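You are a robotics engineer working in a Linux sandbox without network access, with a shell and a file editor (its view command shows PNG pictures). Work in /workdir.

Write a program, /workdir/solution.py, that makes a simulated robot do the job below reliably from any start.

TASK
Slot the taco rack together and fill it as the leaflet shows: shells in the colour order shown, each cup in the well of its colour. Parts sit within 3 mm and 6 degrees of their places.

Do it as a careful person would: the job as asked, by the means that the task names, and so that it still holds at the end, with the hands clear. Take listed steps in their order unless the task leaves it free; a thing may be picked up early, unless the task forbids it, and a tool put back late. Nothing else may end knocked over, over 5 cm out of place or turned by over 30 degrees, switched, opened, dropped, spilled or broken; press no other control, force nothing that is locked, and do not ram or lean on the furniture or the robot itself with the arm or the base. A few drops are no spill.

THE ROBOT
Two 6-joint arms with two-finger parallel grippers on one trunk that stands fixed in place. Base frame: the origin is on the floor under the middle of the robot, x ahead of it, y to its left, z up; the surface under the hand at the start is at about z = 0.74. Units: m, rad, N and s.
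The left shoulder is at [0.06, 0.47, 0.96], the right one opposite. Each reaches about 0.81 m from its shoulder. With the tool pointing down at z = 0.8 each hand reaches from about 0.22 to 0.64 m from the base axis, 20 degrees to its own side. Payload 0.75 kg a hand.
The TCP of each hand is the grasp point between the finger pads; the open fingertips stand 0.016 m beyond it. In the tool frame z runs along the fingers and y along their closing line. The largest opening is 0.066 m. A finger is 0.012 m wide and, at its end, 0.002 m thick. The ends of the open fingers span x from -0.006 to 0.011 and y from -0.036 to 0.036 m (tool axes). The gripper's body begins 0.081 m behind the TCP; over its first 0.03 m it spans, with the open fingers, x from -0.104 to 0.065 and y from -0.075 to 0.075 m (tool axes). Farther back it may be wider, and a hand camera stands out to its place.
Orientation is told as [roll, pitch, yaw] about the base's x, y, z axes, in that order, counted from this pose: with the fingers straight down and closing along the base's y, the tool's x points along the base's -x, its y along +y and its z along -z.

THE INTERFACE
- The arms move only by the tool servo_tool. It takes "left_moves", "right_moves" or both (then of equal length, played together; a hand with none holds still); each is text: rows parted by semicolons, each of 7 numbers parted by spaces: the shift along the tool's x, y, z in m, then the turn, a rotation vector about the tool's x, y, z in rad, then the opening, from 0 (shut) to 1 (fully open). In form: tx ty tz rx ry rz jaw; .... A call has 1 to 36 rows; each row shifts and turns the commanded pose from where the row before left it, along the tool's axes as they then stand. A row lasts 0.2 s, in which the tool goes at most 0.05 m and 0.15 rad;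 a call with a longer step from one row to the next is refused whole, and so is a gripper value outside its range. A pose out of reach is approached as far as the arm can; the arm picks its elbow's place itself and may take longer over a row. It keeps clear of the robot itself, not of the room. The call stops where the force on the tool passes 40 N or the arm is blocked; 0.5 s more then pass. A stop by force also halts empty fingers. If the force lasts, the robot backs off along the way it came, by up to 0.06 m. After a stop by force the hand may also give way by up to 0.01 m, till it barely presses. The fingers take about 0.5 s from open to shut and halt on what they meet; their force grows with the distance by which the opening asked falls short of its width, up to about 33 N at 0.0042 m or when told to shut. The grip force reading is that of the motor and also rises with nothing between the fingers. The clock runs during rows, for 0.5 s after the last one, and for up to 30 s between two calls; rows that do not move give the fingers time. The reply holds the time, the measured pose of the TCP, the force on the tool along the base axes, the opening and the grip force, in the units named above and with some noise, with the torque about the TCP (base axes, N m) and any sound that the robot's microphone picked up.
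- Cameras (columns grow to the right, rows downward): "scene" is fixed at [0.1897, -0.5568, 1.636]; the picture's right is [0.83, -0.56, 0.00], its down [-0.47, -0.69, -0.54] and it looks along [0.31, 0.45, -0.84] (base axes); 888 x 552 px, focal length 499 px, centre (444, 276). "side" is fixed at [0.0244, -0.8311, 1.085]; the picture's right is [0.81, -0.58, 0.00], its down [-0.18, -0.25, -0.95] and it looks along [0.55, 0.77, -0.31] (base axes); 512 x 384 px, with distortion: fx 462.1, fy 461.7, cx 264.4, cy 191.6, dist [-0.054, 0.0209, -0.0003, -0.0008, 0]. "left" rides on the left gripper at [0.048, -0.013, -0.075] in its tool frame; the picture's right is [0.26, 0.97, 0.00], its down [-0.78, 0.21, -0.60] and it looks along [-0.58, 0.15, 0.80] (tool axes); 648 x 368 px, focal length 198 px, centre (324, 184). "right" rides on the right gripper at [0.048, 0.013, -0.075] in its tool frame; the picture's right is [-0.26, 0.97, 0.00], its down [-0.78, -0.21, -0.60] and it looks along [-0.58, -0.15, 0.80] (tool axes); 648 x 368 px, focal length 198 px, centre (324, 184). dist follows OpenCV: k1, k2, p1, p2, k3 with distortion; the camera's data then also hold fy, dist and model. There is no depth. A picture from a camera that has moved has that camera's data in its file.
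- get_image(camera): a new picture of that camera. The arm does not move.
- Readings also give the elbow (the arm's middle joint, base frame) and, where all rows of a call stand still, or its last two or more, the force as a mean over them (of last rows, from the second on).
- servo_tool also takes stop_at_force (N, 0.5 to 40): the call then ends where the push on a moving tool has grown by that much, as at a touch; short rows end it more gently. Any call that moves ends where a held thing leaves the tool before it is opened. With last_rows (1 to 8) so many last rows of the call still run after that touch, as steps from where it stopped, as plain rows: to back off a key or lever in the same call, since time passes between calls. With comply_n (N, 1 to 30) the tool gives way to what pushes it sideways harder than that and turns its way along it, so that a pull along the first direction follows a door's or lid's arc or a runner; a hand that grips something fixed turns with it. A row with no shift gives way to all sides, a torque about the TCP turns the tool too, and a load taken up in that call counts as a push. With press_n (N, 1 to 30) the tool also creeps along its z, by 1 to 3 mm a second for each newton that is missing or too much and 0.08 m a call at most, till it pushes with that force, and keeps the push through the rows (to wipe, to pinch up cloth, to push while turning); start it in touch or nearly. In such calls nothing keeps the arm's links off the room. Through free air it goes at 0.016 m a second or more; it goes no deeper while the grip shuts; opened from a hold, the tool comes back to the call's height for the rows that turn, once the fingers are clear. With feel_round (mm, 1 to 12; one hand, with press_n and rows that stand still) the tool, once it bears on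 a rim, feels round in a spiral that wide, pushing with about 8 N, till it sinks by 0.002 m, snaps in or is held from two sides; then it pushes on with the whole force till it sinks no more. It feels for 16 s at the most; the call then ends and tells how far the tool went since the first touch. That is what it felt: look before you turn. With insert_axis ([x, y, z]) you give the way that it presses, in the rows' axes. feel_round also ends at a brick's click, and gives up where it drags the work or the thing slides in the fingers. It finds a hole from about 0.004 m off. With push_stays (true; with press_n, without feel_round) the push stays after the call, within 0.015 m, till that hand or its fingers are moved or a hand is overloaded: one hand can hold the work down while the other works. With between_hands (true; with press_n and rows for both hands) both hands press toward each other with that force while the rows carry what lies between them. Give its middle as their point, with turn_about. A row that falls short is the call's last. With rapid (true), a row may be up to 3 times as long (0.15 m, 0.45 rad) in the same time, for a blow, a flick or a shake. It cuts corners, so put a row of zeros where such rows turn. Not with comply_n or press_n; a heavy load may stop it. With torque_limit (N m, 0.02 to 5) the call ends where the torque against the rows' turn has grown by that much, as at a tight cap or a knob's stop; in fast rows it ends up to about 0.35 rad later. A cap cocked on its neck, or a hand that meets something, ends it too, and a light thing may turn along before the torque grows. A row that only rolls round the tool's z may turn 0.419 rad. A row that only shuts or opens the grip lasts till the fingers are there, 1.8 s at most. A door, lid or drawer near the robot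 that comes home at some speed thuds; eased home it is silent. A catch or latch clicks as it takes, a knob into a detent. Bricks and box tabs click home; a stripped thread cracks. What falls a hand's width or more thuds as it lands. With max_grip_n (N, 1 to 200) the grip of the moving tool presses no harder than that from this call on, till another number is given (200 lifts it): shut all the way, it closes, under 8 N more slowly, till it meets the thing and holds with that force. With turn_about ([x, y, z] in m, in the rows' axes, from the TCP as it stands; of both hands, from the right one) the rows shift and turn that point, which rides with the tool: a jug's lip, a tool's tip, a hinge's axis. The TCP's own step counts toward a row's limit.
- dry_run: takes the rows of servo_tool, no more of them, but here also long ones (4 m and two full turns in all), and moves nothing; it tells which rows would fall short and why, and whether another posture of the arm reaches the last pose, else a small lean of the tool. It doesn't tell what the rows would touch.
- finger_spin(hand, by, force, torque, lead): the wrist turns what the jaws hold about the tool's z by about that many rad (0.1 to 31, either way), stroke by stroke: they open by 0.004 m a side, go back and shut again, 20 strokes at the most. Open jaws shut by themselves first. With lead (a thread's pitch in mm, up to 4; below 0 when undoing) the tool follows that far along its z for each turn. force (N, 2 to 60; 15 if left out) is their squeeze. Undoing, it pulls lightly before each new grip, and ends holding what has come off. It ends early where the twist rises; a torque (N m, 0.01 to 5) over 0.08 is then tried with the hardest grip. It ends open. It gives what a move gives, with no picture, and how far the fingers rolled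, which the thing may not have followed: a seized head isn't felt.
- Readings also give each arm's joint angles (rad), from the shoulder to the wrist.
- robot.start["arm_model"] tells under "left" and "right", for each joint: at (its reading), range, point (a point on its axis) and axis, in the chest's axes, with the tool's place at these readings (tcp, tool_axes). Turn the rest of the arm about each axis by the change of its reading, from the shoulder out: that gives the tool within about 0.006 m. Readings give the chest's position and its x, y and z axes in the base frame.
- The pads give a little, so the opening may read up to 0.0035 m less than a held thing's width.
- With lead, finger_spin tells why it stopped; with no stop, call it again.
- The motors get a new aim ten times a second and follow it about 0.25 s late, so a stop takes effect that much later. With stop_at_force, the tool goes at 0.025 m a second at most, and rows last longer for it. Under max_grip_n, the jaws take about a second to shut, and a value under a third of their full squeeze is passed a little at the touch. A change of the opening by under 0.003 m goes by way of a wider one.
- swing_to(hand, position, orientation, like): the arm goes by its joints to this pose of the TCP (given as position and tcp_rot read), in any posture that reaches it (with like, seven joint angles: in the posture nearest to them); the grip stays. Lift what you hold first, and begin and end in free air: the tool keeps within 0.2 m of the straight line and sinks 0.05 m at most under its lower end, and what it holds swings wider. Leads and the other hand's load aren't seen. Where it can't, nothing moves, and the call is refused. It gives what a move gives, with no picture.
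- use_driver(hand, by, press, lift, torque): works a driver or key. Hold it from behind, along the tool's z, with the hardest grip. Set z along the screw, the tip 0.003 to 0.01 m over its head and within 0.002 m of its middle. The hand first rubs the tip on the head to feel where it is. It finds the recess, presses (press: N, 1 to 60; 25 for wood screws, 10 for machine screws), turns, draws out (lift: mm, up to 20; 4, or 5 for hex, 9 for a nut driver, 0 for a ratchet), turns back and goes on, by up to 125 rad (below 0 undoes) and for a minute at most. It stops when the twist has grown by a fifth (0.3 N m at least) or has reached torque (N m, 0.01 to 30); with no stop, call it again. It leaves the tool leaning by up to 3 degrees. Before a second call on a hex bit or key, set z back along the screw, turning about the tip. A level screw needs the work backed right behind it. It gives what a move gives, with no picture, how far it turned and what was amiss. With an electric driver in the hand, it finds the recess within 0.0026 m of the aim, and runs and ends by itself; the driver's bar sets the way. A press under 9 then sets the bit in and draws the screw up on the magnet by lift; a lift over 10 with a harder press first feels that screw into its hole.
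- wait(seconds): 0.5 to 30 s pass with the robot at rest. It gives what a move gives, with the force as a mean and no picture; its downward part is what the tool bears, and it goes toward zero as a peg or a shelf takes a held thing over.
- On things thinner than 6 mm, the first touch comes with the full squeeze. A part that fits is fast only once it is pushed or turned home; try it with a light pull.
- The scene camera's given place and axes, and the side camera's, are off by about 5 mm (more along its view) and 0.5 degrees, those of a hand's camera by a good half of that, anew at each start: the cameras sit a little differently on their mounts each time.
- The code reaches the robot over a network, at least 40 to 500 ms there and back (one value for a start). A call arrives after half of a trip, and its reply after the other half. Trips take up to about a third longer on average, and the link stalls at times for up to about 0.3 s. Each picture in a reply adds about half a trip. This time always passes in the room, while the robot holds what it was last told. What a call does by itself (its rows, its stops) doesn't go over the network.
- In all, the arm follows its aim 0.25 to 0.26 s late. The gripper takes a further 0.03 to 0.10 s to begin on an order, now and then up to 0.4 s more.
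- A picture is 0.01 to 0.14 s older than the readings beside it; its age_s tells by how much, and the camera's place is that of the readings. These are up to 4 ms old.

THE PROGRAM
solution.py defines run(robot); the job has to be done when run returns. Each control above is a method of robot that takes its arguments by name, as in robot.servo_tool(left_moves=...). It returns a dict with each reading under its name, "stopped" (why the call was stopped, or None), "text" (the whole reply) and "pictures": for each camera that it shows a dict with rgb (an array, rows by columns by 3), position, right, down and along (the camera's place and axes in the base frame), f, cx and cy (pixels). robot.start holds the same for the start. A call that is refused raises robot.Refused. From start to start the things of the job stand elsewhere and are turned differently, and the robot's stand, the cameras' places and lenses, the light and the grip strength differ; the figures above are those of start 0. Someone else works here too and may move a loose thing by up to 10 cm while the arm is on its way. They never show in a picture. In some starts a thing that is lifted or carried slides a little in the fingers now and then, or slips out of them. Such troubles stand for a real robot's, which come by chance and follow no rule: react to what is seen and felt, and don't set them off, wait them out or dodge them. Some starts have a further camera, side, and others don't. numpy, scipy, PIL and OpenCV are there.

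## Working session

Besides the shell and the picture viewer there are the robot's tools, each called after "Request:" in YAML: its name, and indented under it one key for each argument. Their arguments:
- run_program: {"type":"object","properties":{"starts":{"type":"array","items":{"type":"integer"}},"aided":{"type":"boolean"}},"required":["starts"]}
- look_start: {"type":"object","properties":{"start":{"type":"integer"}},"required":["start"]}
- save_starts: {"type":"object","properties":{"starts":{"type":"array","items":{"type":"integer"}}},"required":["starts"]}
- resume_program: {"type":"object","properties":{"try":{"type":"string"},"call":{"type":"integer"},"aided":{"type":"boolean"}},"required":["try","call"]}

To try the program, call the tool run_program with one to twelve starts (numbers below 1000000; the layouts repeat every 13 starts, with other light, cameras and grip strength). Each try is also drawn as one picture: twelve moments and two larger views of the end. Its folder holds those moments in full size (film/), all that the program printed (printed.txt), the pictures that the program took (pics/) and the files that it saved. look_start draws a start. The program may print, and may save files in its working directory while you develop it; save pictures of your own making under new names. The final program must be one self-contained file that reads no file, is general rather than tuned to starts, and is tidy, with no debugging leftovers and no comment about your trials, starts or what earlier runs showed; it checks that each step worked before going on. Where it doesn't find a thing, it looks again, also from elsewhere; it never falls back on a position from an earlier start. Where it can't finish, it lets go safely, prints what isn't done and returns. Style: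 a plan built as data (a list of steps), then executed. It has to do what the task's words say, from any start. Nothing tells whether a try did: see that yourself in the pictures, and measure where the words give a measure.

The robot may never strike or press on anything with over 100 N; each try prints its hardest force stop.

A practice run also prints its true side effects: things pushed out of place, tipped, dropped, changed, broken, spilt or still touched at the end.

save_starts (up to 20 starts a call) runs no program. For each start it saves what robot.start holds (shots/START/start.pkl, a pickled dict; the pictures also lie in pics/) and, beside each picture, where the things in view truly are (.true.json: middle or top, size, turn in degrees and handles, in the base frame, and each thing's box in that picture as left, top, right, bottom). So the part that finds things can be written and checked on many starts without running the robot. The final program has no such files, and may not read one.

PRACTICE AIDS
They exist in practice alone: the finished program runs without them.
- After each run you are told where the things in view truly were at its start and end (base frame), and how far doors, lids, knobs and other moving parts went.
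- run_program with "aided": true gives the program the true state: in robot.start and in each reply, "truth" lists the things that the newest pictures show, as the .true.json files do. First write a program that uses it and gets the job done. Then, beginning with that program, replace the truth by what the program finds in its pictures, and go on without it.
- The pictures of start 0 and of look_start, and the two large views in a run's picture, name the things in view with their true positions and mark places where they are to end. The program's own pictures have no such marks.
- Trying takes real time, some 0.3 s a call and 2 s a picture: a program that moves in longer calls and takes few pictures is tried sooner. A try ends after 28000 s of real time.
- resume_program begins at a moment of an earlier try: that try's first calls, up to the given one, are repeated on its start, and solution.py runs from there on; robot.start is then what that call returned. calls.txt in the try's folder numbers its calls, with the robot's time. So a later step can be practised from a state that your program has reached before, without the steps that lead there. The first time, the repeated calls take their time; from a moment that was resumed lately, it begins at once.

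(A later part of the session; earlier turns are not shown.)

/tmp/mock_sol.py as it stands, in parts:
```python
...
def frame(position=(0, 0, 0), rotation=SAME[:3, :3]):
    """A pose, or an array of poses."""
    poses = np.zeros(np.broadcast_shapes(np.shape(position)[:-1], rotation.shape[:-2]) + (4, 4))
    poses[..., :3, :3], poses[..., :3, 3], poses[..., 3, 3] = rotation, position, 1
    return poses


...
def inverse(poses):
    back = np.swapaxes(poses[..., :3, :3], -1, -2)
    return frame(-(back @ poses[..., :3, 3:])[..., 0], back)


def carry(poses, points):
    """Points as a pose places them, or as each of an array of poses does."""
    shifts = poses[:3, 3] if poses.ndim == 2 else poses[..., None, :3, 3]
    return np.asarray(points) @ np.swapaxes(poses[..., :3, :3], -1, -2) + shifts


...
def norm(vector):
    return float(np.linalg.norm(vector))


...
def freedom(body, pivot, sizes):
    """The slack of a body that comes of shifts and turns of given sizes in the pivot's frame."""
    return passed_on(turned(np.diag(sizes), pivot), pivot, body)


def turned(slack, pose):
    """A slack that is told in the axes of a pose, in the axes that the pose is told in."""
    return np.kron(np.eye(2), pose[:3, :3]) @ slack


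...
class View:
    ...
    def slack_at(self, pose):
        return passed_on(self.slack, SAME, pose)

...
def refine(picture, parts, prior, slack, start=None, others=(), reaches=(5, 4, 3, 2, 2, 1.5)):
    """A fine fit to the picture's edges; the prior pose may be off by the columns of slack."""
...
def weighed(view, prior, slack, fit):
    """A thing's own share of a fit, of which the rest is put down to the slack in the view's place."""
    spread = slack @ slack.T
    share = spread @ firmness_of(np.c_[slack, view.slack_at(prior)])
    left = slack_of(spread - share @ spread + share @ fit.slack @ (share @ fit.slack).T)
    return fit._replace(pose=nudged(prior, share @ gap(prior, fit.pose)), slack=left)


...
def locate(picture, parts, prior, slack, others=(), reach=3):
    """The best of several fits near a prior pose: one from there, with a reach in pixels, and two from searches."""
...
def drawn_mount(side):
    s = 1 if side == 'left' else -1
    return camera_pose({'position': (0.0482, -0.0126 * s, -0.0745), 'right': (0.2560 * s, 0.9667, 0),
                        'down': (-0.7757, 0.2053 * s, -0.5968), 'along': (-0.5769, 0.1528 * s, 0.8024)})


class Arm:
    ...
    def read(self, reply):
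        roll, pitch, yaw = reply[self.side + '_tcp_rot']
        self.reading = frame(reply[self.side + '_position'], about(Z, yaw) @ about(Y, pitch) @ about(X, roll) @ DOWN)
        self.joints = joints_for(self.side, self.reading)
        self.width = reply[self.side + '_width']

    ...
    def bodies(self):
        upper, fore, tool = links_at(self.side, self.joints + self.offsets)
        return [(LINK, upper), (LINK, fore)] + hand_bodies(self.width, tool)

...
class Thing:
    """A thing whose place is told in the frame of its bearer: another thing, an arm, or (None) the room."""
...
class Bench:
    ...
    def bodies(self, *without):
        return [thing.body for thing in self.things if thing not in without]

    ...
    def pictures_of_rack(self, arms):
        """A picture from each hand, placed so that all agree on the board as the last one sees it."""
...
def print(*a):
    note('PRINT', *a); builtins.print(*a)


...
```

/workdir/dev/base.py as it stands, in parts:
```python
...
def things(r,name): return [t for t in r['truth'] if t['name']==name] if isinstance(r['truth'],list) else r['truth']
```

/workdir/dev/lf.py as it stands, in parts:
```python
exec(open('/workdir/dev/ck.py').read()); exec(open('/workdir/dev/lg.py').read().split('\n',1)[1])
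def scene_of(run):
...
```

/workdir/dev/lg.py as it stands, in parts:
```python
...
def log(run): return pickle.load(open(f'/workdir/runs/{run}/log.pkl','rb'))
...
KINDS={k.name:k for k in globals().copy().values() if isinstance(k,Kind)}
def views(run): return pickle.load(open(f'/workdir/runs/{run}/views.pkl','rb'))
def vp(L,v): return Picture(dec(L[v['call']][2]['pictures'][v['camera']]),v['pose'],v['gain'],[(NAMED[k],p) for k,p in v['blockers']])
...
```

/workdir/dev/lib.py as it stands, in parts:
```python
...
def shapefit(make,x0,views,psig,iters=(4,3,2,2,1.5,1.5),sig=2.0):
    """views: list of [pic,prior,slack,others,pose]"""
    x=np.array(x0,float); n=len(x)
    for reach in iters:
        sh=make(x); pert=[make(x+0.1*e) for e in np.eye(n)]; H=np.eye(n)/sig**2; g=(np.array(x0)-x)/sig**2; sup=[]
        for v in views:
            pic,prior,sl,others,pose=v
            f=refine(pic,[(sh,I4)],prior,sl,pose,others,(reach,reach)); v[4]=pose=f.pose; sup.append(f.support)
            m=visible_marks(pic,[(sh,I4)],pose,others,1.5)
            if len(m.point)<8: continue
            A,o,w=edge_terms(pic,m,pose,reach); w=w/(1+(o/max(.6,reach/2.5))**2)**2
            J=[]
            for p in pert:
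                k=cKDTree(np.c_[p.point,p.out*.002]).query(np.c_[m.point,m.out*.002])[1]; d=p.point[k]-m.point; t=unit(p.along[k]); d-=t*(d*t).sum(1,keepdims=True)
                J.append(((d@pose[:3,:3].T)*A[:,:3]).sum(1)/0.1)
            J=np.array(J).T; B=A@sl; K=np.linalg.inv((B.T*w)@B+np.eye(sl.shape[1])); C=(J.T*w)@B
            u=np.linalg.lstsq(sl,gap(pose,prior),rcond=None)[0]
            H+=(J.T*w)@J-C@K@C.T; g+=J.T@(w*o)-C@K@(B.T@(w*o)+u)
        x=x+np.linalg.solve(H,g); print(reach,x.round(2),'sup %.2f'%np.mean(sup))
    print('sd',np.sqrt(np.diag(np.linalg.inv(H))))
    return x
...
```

View /workdir/dev/v/a.png

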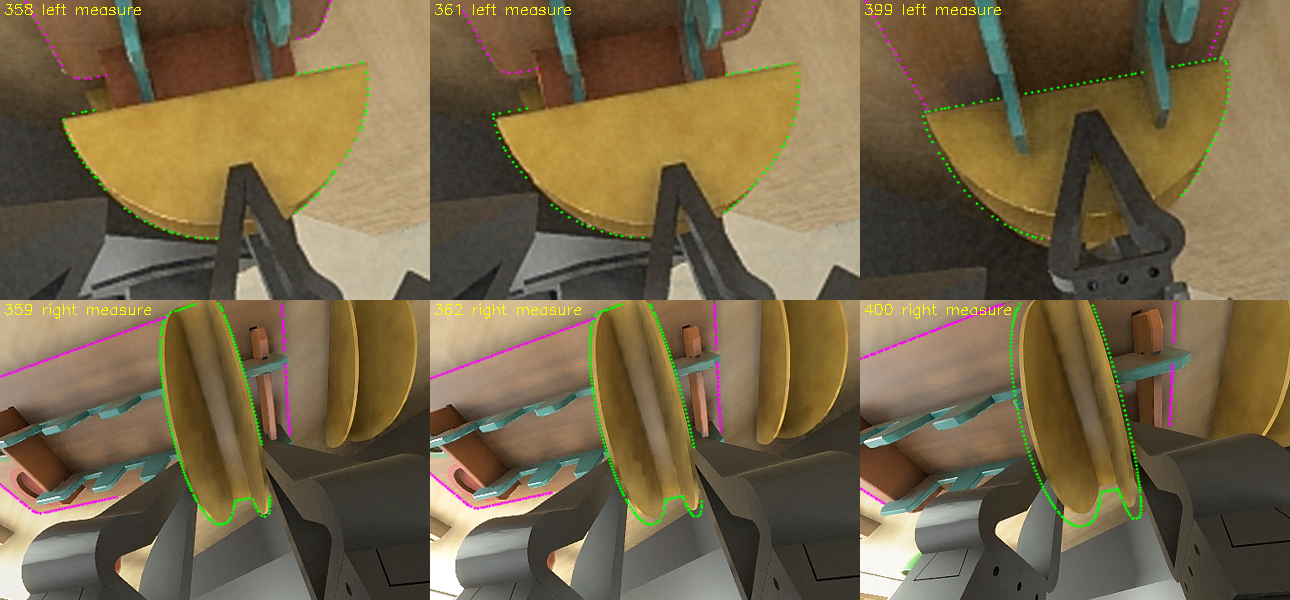

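```bash
cd /workdir/dev; export OMP_NUM_THREADS=1 OPENBLAS_NUM_THREADS=1; grep -E "^\[(359|362|365|376|394|397) " /workdir/runs/034_start160/notes.txt | cut -c1-200; cat > /tmp/a.py <<'EOF'
exec(open('/workdir/dev/lg.py').read())
import types
np.set_printoptions(precision=1,suppress=True,linewidth=200)
run='034_start160'; L=log(run); V=views(run)
for c,pc in ((362,359),(397,394)):
    vs=[v for v in V if c-1<=v['call']<=c and v['tag']=='measure']; v=vs[-1]
    job=Job.__new__(Job); job.things=[Thing(KINDS[n],p) for n,p in v['things']]; job.board=job.things[0]; th=job.things[v['thing']]
    job.filled={s.name:min((t for t in job.things if t.kind is s.kind),key=lambda t:norm((inverse(job.board.pose)@t.pose)[:3,3]-s.place[:3,3])) for s in RACK_SEATS}
    class FA:
        def __init__(s,pic,side): s.pic=pic; s.pose=pic.pose@inverse(drawn_mount(side)); s.bodies=[]
        def look(s): return s.pic
        wobble=Arm.wobble
    P=[vp(L,w) for w in vs]; arms=[FA(p,w['camera']) for p,w in zip(P,vs)]; job.other=lambda a: types.SimpleNamespace(bodies=[])
    pics=job.pictures_of_rack(arms); P0=th.pose
    pads=frame(carry(arms[1].pose,TIP),P0[:3,:3]); play=freedom(P0,pads,th.kind.play*np.repeat([MM,DEG],3))
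    slack=np.c_[play,Arm.wobble(arms[1],P0,.4),pics[-1].slack_at(P0)]
    sg=lambda s:np.linalg.norm(turned(s,inverse(P0)),axis=1)*np.repeat([1e3,57.3],3)
    sh=lambda p:gap(SAME,inverse(P0)@p)*np.repeat([1e3,57.3],3)
    print(c,'view slack',sg(pics[0].slack_at(P0)),sg(pics[1].slack_at(P0)))
    pose=P0
    for p in pics:
        f=locate(p,[(th.kind.shape,SAME)],pose,np.c_[slack,p.slack_at(pose)],job.bodies(th),7); w=weighed(p,pose,slack,f)
        print('  fit',sh(f.pose),'sup %.2f'%f.support,f.count,sg(f.slack),'weighed',sh(w.pose),sg(w.slack)); pose,slack=w.pose,w.slack
EOF
python /tmp/a.py
```

```text
[359 731s]   meas yellow shell 2 sup 0.95 sig 0.73 d [ 0.2 -0.3  0.5][-0.5  0.3 -0.1] seat [ 0.2  1.8 38.3][-0.1  0.9 -0.1] T[1 4 1] y-1 t0 B T[-3 -2  1] y-1 t0
[362 748s]   meas yellow shell 2 sup 0.88 sig 0.72 d [0.  0.1 3.8][-0.6  0.5  0.2] seat [-0.2  0.1 42.1][-0.6  1.3  0.1] T[2 4 5] y-1 t1 B T[-3 -2  1] y-1 t0
[362 748s] lower
[365 763s]   meas yellow shell 2 sup 0.89 sig 0.65 d [-0.4 -0.  -1. ][-0.7 -0.9  0.1] seat [-0.3  0.   9.5][-0.8  0.4 -0.1] T[1 4 4] y-1 t1 B T[-3 -2  0] y-1 t0
[376 792s]   meas yellow shell 2 sup 0.87 sig 1.27 d [ 0.5 -0.6  1.3][-0.9  0.1 -0.1] seat [ 1.7 -0.9 39.6][-0.9  0.8  0.2] T[0 3 7] y-1 t1 B T[-3 -2  1] y-1 t0
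[376 792s] lower
[394 844s]   meas yellow shell 2 sup 0.88 sig 1.28 d [-0.3  0.2  0.6][ 0.2 -0.7  0.2] seat [ 0.5  0.3 10.6][-0.3  0.4 -0. ] T[0 3 8] y-0 t0 B T[-3 -2  0] y-1 t0
[397 850s]   meas yellow shell 2 sup 0.83 sig 0.75 d [0.2 1.3 9.5][ 0.  -0.3 -0.4] seat [1.2 1.4 6.6][-0.4  0.1 -0.8] T[0 4 7] y-1 t0 B T[-3 -2  1] y-1 t0
362 view slack [0.6 1.5 0.8 0.3 0.3 0.5] [0.3 0.4 0.5 0.1 0.2 0.1]
  fit [-0.3 -0.8  0.6 -0.7  0.   0.2] sup 0.87 76 [0.4 1.5 0.5 1.1 0.7 1.2] weighed [-0.2 -0.5  0.5 -0.7  0.   0.2] [0.7 1.1 0.7 1.1 0.8 1.2]
  fit [ 0.  -0.2  0.2 -0.8  0.2  0.2] sup 0.51 77 [0.4 0.5 0.6 0.8 0.5 0.3] weighed [-0.  -0.3  0.3 -0.8  0.2  0.2] [0.5 0.6 0.6 0.8 0.5 0.3]
397 view slack [0.6 2.4 1.1 0.4 0.3 0.6] [0.2 0.3 0.4 0.1 0.2 0.1]
  fit [-0.9  0.6  1.3 -0.1  0.1  0.5] sup 0.85 92 [0.3 1.6 0.8 1.3 0.8 1. ] weighed [-0.8  0.1  1.1 -0.1  0.1  0.4] [0.7 1.  1.4 1.3 0.9 1.1]
  fit [-0.8  0.3  0.5 -0.7  0.   0.1] sup 0.43 59 [0.6 0.6 0.8 0.8 0.7 0.4] weighed [-0.8  0.3  0.6 -0.6  0.   0.1] [0.6 0.6 0.8 0.8 0.7 0.4]
```

```bash
cd /workdir/dev; export OMP_NUM_THREADS=1 OPENBLAS_NUM_THREADS=1; cat >> /tmp/a.py <<'EOF'
print()
for c in (356,359,362,365,376,394,397):
    vs=[v for v in V if c-1<=v['call']<=c and v['tag']=='measure']; v=vs[-1]; B=v['things'][0][1]; S=v['things'][v['thing']][1]
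    T=L[c][2]['truth']; ts=min((t for t in T if t['name']=='taco shell'),key=lambda t:norm(t['centre']-S[:3,3])); dz=ts['centre'][2]-.0305-S[2,3]
    P0=frame(Z*dz)@S; o=[]
    for w in vs:
        p=vp(L,w); bod=[(KINDS[n].shape,q) for i,(n,q) in enumerate(v['things']) if i!=v['thing']]
        f=refine(p,[(th.kind.shape,SAME)],P0,freedom(P0,P0,[3*MM,1*MM,3*MM,.02,.02,.02]),None,bod)
        o.append('%s %s sup %.2f cam %s'%(w['camera'][0],sh(f.pose)[:3],f.support,(inverse(B)@p.pose)[:3,3]*1e3))
    print(c,'dz %.1f'%(dz*1e3),*o)
EOF
python /tmp/a.py | tail -7
```

```text
356 dz -0.1 l [ 0.6 -0.   0.4] sup 0.88 cam [109.2  24.1 176.2] r [-0.2 -0.  -0.3] sup 0.82 cam [-121.2  -51.7  218.6]
359 dz -0.9 l [ 0.1 -0.   1. ] sup 0.90 cam [111.   23.9 176. ] r [-0.6 -0.1 -0.2] sup 0.84 cam [-123.4  -53.1  200.6]
362 dz -5.1 l [-1.3  0.3  5. ] sup 0.89 cam [109.3  24.6 176.5] r [-0.8 -0.4  0. ] sup 0.80 cam [-122.2  -53.8  200.5]
365 dz -4.3 l [-0.8  0.3  5.5] sup 0.89 cam [108.9  25.  176.6] r [-0.7 -0.4  0.1] sup 0.83 cam [-122.5  -53.3  168.9]
376 dz -6.6 l [-1.   0.3  6.1] sup 0.82 cam [109.4  24.2 176.5] r [ 0.4 -0.1  0.1] sup 0.83 cam [-121.7  -49.8  196.8]
394 dz -8.2 l [-1.   0.5  7.2] sup 0.72 cam [108.8  24.1 176.5] r [ 0.1 -0.   0. ] sup 0.81 cam [-123.5  -51.2  165.7]
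397 dz -6.5 l [-0.3  0.4  7.3] sup 0.86 cam [108.9  25.3 176.4] r [ 1.8 -0.7 -1.5] sup 0.76 cam [-123.4  -50.5  152.3]
```

```bash
cd /workdir/dev; ls; wc -l src/*.py; cat build.sh; cat src/i_job.py
```

```text
base.py
build.sh
ck.py
e1.py
e2.py
e_common.py
eb.py
eb2.py
ed.py
fingerpics.pkl
fits.pkl
fits2.pkl
hook.py
hp.py
hq.py
kin.py
layouts.pkl
ld.py
lf.py
lg.py
lib.py
mc.py
mcases.pkl
mock.py
mont.py
mounts.pkl
moves.pkl
mv.py
probe_tail.py
ps.py
rb.py
rect.py
replay.py
res.sh
s.sh
s10.py
s11.py
s2.py
s3.py
s4.py
s5.py
s6.py
s7.py
s8.py
s9.py
sc.py
scases.pkl
src
src_009
src_024
src_025
src_031
src_032
src_033pre
src_034pre
sv.py
sw.py
t1.py
t10.py
t11.py
t12.py
t13.py
t14.py
t15.py
t2.py
t3.py
t4.py
t5.py
t6.py
t7.py
t8.py
t9.py
tp.py
ts.py
v
v7.pkl
vb.py
w1.py
   146 src/a_geo.py
   127 src/b_shape.py
   100 src/c_kit.py
   374 src/d_vision.py
   286 src/e_arm.py
   201 src/f_things.py
   244 src/g_plan.py
   332 src/h_bench.py
   416 src/i_job.py
  2226 total
#!/bin/bash
cd /workdir/dev
if [ "$1" = final ]; then cat src/*.py > ../solution.py; else cat src/*.py hook.py "$@" > ../solution.py; fi
python -m py_compile ../solution.py && wc -l ../solution.py; rm -rf ../__pycache__


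# ---------------------------------------------------------------- the job

SPOTS = grid((0.24, 0.5), (-0.42, 0.43), 0.025)
WIGGLE = np.array([(0, 1.5), (0, -1.5), (1.5, 0), (-1.5, 0), (0, 0)]) * MM
MOST_ASKEW = 5.3 * DEG
MOST_ALLOWANCE = np.array([4, 1.2, 0]) * MM
AWKWARD = 12.0
ELBOW_ROOM = Shape(prism(circle(0.2, count=8), 0, 0.1))


class Job(Bench):
    """The steps of the job, and the ways of handling things that they are made of."""

    def open_seats(self):
        return [seat for seat in SEATS if seat.name not in self.filled]

    def spare_parts(self):
        return [thing for thing in self.parts if thing not in self.filled.values()]

    def left_in(self, seat):
        """The parts that were let go in a seat but are not known to sit well."""
        return [thing for thing in self.spare_parts()
                if thing.kind is seat.kind and thing.bearer is self.board and norm(gap(thing.place, seat.place)[:2]) < 0.03]

    def racked(self):
        return [thing for thing in self.parts if thing.kind.cradle and thing.bearer is self.board]

    # ------------------------------------------------------------ taking and leaving

    def close_in(self, arm, thing, grip, jaws, top):
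        """Bring the open fingers to a grip on a thing, looking at it from above and from just over its top."""
        root, tool = thing.root, thing.pose @ grip
        arm.set_jaws(OPEN, wait=False)
        self.travel(arm, within_reach(arm.side, raised(tool @ frame((0.02, 0, -0.04)), 0.06)), [tool])
        moved = self.sight(arm, arm.look(), root, ROUGHLY)
        if norm(moved[:2]) > 0.02 or abs(moved[5]) * (len(root.kind.twins) < 3) > 10 * DEG:
            raise Trouble(f'the {root.kind.name} has been moved')
        out = Z * (top + 0.012 - carry(grip, TIP)[2])
        arm.set_jaws(jaws, wait=False)
        for _ in range(3):
            above = frame(out) @ thing.pose @ grip
            arm.shift(above)
            picture = arm.look()
            moved = self.sight(arm, picture, root, NEARLY)
            if norm(moved[:2]) > 0.02:
                raise Trouble(f'the {root.kind.name} has been moved')
            if thing is not root:
                self.measure(thing, [picture], freedom(thing.pose, thing.pose, [2 * MM, 0.7 * MM, 0.5 * MM, DEG, 0.3 * DEG, 0.3 * DEG]))
            if norm(moved[:2]) < 5 * MM:
                break
        tool = thing.pose @ grip
        arm.settle(frame(out) @ tool, 1.2 * MM)
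        arm.shift(tool, 0.008)
        if norm(gap(arm.pose, tool)[:3]) > 8.5 * MM:
            arm.shift(frame(out) @ tool)
            raise Trouble(f'the fingers met something on the way to the {thing.kind.name}')

    def pick(self, thing, choice):
        arm, kind = self.arms[choice.side], thing.kind
        grip, jaws = (raised(choice.tool, 6 * MM), RACKED_JAWS) if thing in self.racked() else (choice.tool, kind.jaws)
        self.close_in(arm, thing, grip, jaws, 2 * kind.middle[2])
        arm.set_jaws(kind.cradle)
        if not kind.widths[0] < arm.width < kind.widths[1]:
            raise Trouble(f'the fingers missed the {kind.name}')
        thing.place, thing.bearer = inverse(kind.grips.held[choice.grip]), arm
        arm.shift(within_reach(arm.side, raised(arm.goal, 0.055 if kind.cradle else 0.04)), 0.01)
        if not self.holds(arm, thing):
            raise Trouble(f'the {kind.name} did not come up')
        return arm

    def measure_load(self, arm, thing, pictures):
        thing.place = squared(thing.place)
        pads = frame(carry(arm.pose, TIP), thing.pose[:3, :3])
        play = freedom(thing.pose, pads, thing.kind.play * np.repeat([MM, DEG], 3))
        return self.measure(thing, pictures, np.c_[play, arm.wobble(thing.pose, 0.4), pictures[-1].slack_at(thing.pose)]).support

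    def holds(self, arm, thing):
        """Whether the hand has the thing: the opening tells, but what hangs loosely must also be seen."""
        support = self.measure_load(arm, thing, [arm.look()])
        return thing.kind.widths[0] < arm.width < thing.kind.widths[1] and (support > LIKELY or not thing.kind.cradle)

    def grip_on(self, thing):
        """The tool's pose in a held thing's frame."""
        return inverse(thing.kind.landing(thing.bearer.goal @ thing.place)) @ thing.bearer.goal

    def best_twin(self, arm, thing, pose):
        """The pose, or its twin, at which the arm best leaves what it holds."""
        poses = pose @ thing.kind.twins
        costs = awkwardness(arm.side, poses @ self.grip_on(thing), thing.kind.release, self.surroundings(thing))
        if np.isinf(costs.min()):
            costs = strain(arm.side, poses @ self.grip_on(thing), spare=0.5)
        if np.isinf(costs.min()):
            raise Trouble(f'the {arm.side} arm cannot leave the {thing.kind.name} there')
        return poses[costs.argmin()]

    def let_go(self, arm, thing, bearer):
        if not thing.kind.cradle:
            arm.relax()
        thing.put(thing.pose, bearer)
        for jaws, rise in ((thing.kind.release, 0.012), (thing.kind.jaws, 0.038)):
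            arm.set_jaws(jaws)
            arm.shift(within_reach(arm.side, raised(arm.goal, rise)), 0.008)

    def put_down(self, arm, thing, pose):
        tool = self.best_twin(arm, thing, pose) @ self.grip_on(thing)
        self.travel(arm, within_reach(arm.side, raised(tool, 0.025)), [tool])
        arm.shift(raised(tool, -7 * MM if thing.kind.cradle else -3 * MM), 0.006)
        self.let_go(arm, thing, None)
        thing.place = level(thing.place)

    def tug(self, thing, side, tug):
        arm = self.arms[side]
        self.close_in(arm, thing, tug.way[0], tug.jaws, 2 * thing.kind.middle[2])
        arm.set_jaws(tug.closed)
        stops = [arm.goal, *(thing.pose @ tug.way[1:])]
        arm.follow([pose for a, b in zip(stops, stops[1:]) for pose in steady_line(a, b, 0.005)])
        arm.set_jaws(tug.jaws)
        thing.place = level(thing.pose @ tug.after)
        arm.shift(within_reach(side, raised(arm.goal, 0.08)), 0.015)
        arm.set_jaws(OPEN)
        self.sight(arm, arm.look(), thing, ROUGHLY * 1.5)

    def free_poses(self, thing, reserved=()):
        """Poses at which a thing could stand on bare table, clear of the others and of the reserved bodies."""
        ring = np.vstack([circle(radius, count=12) for radius in (0.03, 0.06)])
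        points = np.array([at_height(ring + spot, TABLE) for spot in SPOTS])
        bare = lookup(self.scene.tone('table'), self.scene.project(points)) > 0.3
        bare |= ~self.scene.shows(points.reshape(-1, 3)).reshape(bare.shape)
        yaws = np.arange(0, 2 * np.pi / len(thing.kind.twins), 15 * DEG)
        poses = flat(*SPOTS[bare.mean(1) > 0.85].T[..., None], TABLE, yaws).reshape(-1, 4, 4)
        return poses[clearance(carry(poses, thing.kind.points), [*self.bodies(thing), *reserved]) > 0.035]

    def surroundings(self, thing):
        """What the hand must keep clear of to take or leave a thing; shells in the rack leave each other just room."""
        return FURNITURE + self.bodies(thing, *(self.racked() if thing in self.racked() else ()))

    def stop_over(self, thing, end, reserved=()):
        """(cost, spot) of the best place on the table for a thing on its way to a pose."""
        return best_stopover(thing.kind, thing.pose, end, self.free_poses(thing, reserved), self.surroundings(thing))

    def free_hand(self, arm):
        """Put what a hand holds down on the handiest bare spot."""
        thing = self.load(arm)
        poses = (self.free_poses(thing)[:, None] @ thing.kind.twins).reshape(-1, 4, 4)
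        costs = awkwardness(arm.side, poses @ self.grip_on(thing), thing.kind.release, self.surroundings(thing))
        costs += 10 * np.linalg.norm(poses[:, :3, 3] - thing.pose[:3, 3], axis=1)
        if not np.isfinite(costs).any():
            raise Trouble(f'there is no room to put the {thing.kind.name} down')
        self.put_down(arm, thing, poses[costs.argmin()])

    def move(self, thing, spot):
        self.put_down(self.pick(thing, best_carry(thing.kind, thing.pose, spot, self.surroundings(thing))), thing, spot)

    def move_aside(self, thing, board, reserved):
        """Move a thing clear of the reserved bodies, best to where it is handy for its seat with the board at a pose."""
        for _ in range(4):
            if not self.loosen(thing):
                break
        for end in (board @ seat_for(thing).place, None):
            spot = self.stop_over(thing, end, reserved)[1]
            if spot is not None:
                return self.move(thing, spot)
        raise Trouble(f'the {thing.kind.name} cannot be moved aside')

    def loosen(self, thing):
        """Tug at a shell that is hard to take, if that helps; tells whether it did."""
        now = handiness(thing, thing.pose, self.surroundings(thing))
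        if not thing.kind.cradle or thing.bearer is not None or now < AWKWARD:
            return False
        cost, side, tug = best_tug(thing, self.surroundings(thing))
        if cost + PARKING_COST < now:
            self.tug(thing, side, tug)
        return cost + PARKING_COST < now

    def make_room(self, thing):
        """Move a loose thing away from one that can't be got at; tells whether there was one to move."""
        around = (ELBOW_ROOM, level(thing.pose))
        near = [other for other in self.spare_parts()
                if other.bearer is None and other is not thing and clearance(carry(other.pose, other.kind.points), [around]) < 0]
        for other in sorted(near, key=lambda other: norm(gap(other.pose, thing.pose)[:3])):
            if self.loosen(other):
                return True
            if np.isfinite(handiness(other, other.pose, self.surroundings(other))):
                self.move_aside(other, self.board.pose, [around])
                return True
        return False

    # ------------------------------------------------------------ sliding the board

    def pull(self, haul):
        arm, (grip, jaws, _) = self.arms[haul.side], haul.pinch
        self.close_in(arm, self.board, grip, jaws, BOARD_TOP + 0.01)
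        if norm(gap(self.board.pose, haul.way[0])[:2]) < 0.01:
            arm.set_jaws(0)
            if not 0.009 < arm.width < 0.032:
                raise Trouble('the fingers missed the board')
            if self.in_the_way(self.other(arm), haul.way @ grip, hand_points(jaws)):
                self.park(self.other(arm))
            for leg in np.array_split(haul.way[1:haul.steps + 1], (haul.steps + 3) // 4):
                board, hand = level(self.board.pose), arm.pose
                stops = [arm.goal] + [within_reach(arm.side, pose @ inverse(board) @ arm.goal) for pose in leg]
                arm.follow([pose for a, b in zip(stops, stops[1:]) for pose in steady_line(a, b, 0.009)])
                self.board.place = level(arm.pose @ inverse(hand) @ board)
                self.sight(arm, arm.look(), self.board, NEARLY * (1, 1, 0, 0, 0, 4))
                if np.linalg.norm(carry(self.board.pose, BOARD.corners) - carry(leg[-1], BOARD.corners), axis=1).max() > 0.04:
                    break
            arm.relax()
            arm.set_jaws(jaws)
        arm.shift(within_reach(arm.side, raised(arm.goal, 0.08)))
        arm.set_jaws(OPEN)
        self.sight(arm, arm.look(), self.board, ROUGHLY)

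    def haul(self, seats, worth):
        """Pull the board toward where the seats can be filled, if that saves enough; tells whether it did."""
        self.survey()
        later = [seat for seat in self.open_seats() if seat not in seats]
        haul = plan_haul(self.board, seats, later, self.spare_parts(), self.things, worth)
        if haul:
            hands = [body for pose in haul.way[:haul.steps + 1:2] for body in hand_bodies(OPEN, pose @ haul.pinch[0])]
            for thing in haul.in_the_way:
                self.move_aside(thing, haul.way[-1], [*hands, *((BOARD, pose) for pose in haul.way)])
            self.pull(haul)
        return bool(haul)

    def bring_board(self, seats):
        """Slide the board to where the arms can fill the seats, first moving aside what stands in its way."""
        for worth in np.arange(1, 12, 1.5):
            if not self.haul(seats, worth):
                return

    # ------------------------------------------------------------ setting parts in

    def fetch(self, seat):
        """Take a part for a seat, by way of a stop on the table if that is much easier; returns the arm that has it."""
        for _ in range(10):
            end, kind = self.board.pose @ seat.place, seat.kind
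            things = self.left_in(seat) or [thing for thing in self.spare_parts() if thing.kind is kind]
            ease, handiest = cheapest((handiness(thing, thing.pose, self.surroundings(thing)), thing) for thing in things)
            if ease > AWKWARD and any(self.loosen(thing) for thing in things):
                continue
            if np.isinf(ease):
                if handiest.bearer is self.board or not any(self.make_room(thing) for thing in things):
                    raise Trouble(f'no arm can get at the {kind.name}')
                continue
            choice, thing = min(((best_carry(kind, thing.pose, end, self.surroundings(thing)), thing) for thing in things),
                                key=lambda option: option[0].cost)
            if choice.cost > PARKING_COST + 1 and kind.stands:
                cost, spot, other = cheapest((*self.stop_over(thing, end), thing) for thing in things)
                if cost + PARKING_COST < choice.cost:
                    self.move(other, spot)
                    continue
            if np.isfinite(choice.cost):
                return self.pick(thing, choice)
            if not self.haul([seat], worth=-np.inf):
                break
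        raise Trouble(f'no arm can take a {kind.name} to its place')

    def check_load(self, arm, thing, watchers):
        """Measure where the held part is; returns its pose in the board's frame."""
        if self.measure_load(arm, thing, self.pictures_of_rack([*watchers, arm])) < LIKELY and not self.holds(arm, thing):
            raise Trouble(f'the {thing.kind.name} is not in the fingers')
        return inverse(self.board.pose) @ thing.pose

    def tool_for(self, thing, place):
        return self.board.pose @ place @ self.grip_on(thing)

    def line_up(self, arm, thing, watchers, place):
        self.check_load(arm, thing, watchers)
        for _ in range(3):
            arm.settle(self.tool_for(thing, place), 0.7 * MM)
            seen = thing.kind.landing(self.check_load(arm, thing, watchers))
            miss = carry(inverse(place) @ seen, thing.kind.sole) - thing.kind.sole
            if abs(miss[:, :2]).max() < 1.3 * MM and (thing.kind.cradle or np.ptp(miss[:, 2]) < 3 * MM):
                return

    def lower(self, arm, thing, watchers, place):
        """Take a part down through its stages, wiggling it where it catches; tells whether it went all the way."""
        def sunk(stage):
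            return thing.kind.height(inverse(place) @ self.check_load(arm, thing, watchers)) < stage.gate

        def go(offsets, pace):
            stops = [arm.goal] + [self.tool_for(thing, place @ offset) for offset in offsets]
            arm.follow([pose for a, b in zip(stops, stops[1:]) for pose in steady_line(a, b, pace)])

        thing.gauged = None
        for stage in thing.kind.stages:
            go(stage.way, 3 * MM)
            if not sunk(stage):
                sole = carry(inverse(self.board.pose @ place) @ thing.pose, thing.kind.sole)[:, 2].mean()
                go([frame((x, y, max(sole - 6 * MM, stage.way[-1][2, 3]))) for x, y in WIGGLE] + [stage.way[-1]], 1 * MM)
                if not sunk(stage):
                    return False
        return True

    def set_in(self, arm, thing, seat):
        """Set the held part in its seat, with the other hand's camera watching, and let it go there."""
        kind = thing.kind
        place = inverse(self.board.pose) @ self.best_twin(arm, thing, self.board.pose @ seat.place)
        tools = [self.tool_for(thing, place @ offset) for offset in (raised(kind.hover, 0.015), SAME)]
        self.travel(arm, tools[0], tools)
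        sweep = [body for tool in (tools[1], raised(tools[0], 0.03)) for body in hand_bodies(kind.release, tool)]
        watcher = self.other(arm)
        watchers = [watcher] if self.watch(watcher, thing, self.board.pose @ place @ between(SAME, kind.hover, 0.5), sweep) else []
        allowance = np.zeros(3)
        for leeway in np.array([0.6, 0.68, 0.76, 0.85, 0.85]) * kind.leeway:
            aim = place @ frame(allowance)
            self.line_up(arm, thing, watchers, aim @ kind.hover)
            if self.lower(arm, thing, watchers, aim):
                if not kind.cradle or self.sits(thing, seat, self.pictures_of_rack([*watchers, arm]), leeway):
                    self.let_go(arm, thing, self.board)
                    return watchers
                miss = carry(inverse(self.board.pose @ place) @ thing.pose, kind.middle)
                allowance = np.clip(allowance - np.clip(0.6 * miss, -2 * MM, 2 * MM), -MOST_ALLOWANCE, MOST_ALLOWANCE)
            arm.shift(raised(arm.goal, kind.hover[2, 3] + 5 * MM), 0.008)
        raise Trouble(f'the {kind.name} would not go in')

    def sits(self, thing, seat, pictures, leeway=None):
        """Whether the pictures show a part down in its seat: within a leeway of its middle, or else safely near."""
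        kind, home = thing.kind, self.board.pose @ seat.place
        support = self.measure(thing, pictures, freedom(thing.pose, thing.pose @ frame(kind.middle), LOOSE)).support
        off = inverse(home) @ thing.pose
        if support < LIKELY or abs(kind.height(off)) > kind.stages[-1].gate or lean_of(off) > 2 * MOST_ASKEW:
            return False
        thing.put(home @ flat(*off[:2, 3], 0, yaw_of(off)), thing.bearer)
        doubt = self.gauge(thing, pictures)
        distance, angle = misplacement(kind, thing.pose, home)
        return distance < (leeway or kind.leeway - doubt) and angle < MOST_ASKEW

    def close_look(self, thing):
        """Pictures of a part on the board from both hands, each placed to see it well."""
        self.withdraw()
        watchers = [arm for arm in self.arms.values() if self.watch(arm, thing, thing.pose)]
        if not watchers:
            raise Trouble(f'no camera can be brought to the {thing.kind.name}')
        watchers.sort(key=lambda arm: -norm(gap(arm.pose, thing.pose)[:3]))
        return self.pictures_of_rack(watchers)

    def install(self, seat):
        """Fill a seat, unless a second look shows that the part that was left there sits well after all."""
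        self.survey()
        for thing in self.left_in(seat):
            if self.sits(thing, seat, self.close_look(thing)):
                break
        else:
            arm = next((arm for arm in self.arms.values() if self.load(arm)), None) or self.fetch(seat)
            thing = self.load(arm)
            watchers = self.set_in(arm, thing, seat)
            if not self.sits(thing, seat, self.pictures_of_rack([*watchers, arm])):
                raise Trouble(f'the {thing.kind.name} does not sit well')
        self.filled[seat.name] = thing

    def review(self, seat):
        """Look at a part once more, and set it in again if it has shifted."""
        thing = self.filled.get(seat.name)
        if not (thing and self.sits(thing, seat, self.close_look(thing), 0.87 * seat.kind.leeway)):
            self.filled.pop(seat.name, None)
            self.install(seat)

    def withdraw(self):
        for arm in self.arms.values():
            self.park(arm)

    def recover(self, afresh):
        """After trouble, get the hands into free air and put down what they hold; a plate only to start afresh."""
        for arm in self.arms.values():
            load = self.load(arm)
            if not load and arm.width < 0.058:
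                arm.set_jaws(arm.width + 0.008)
            self.lift_clear(arm)
            if load and not self.holds(arm, load):
                load.put(level(load.pose), None)
                load.lost = True
            if not arm.on_track:
                arm.swing(arm.pose)
        for arm in self.arms.values():
            if self.load(arm) and (afresh or self.load(arm).kind.stands):
                self.free_hand(arm)


Step = namedtuple('Step', 'name action arguments', defaults=[()])
TRIES = 6
PLAN = [
    Step('calibrate on the board', Job.calibrate),
    Step('slide the board to where the rack can be built', Job.bring_board, (RACK_SEATS,)),
    *(Step(f'set in {seat.name}', Job.install, (seat,)) for seat in RACK_SEATS),
    Step('slide the board to where the rack can be filled', Job.bring_board, (FILLING_SEATS,)),
    *(Step(f'set in {seat.name}', Job.install, (seat,)) for seat in FILLING_SEATS),
    *(Step(f'check {seat.name}', Job.review, (seat,)) for seat in FILLING_SEATS),
    Step('take the hands away', Job.withdraw),
]
GIVING_UP = Step('put everything down and take the hands away', Job.withdraw)


def carry_out(job, step, tries=range(TRIES)):
    """Do a step, trying again after trouble; tells whether it was done."""
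    for attempt in tries:
        try:
            if attempt:
                job.recover(afresh=attempt >= TRIES - 2)
            step.action(job, *step.arguments)
            return True
        except (Trouble, job.robot.Refused) as trouble:
            print(f'{step.name}: {trouble}')
    return False


def run(robot):
    job = Job(robot)
    for index, step in enumerate(PLAN):
        if not carry_out(job, step):
            carry_out(job, GIVING_UP, range(TRIES, TRIES + 3))
            print('Not done: ' + '; '.join(step.name for step in PLAN[index:]))
            return
    print('The taco rack is built and filled.')
```

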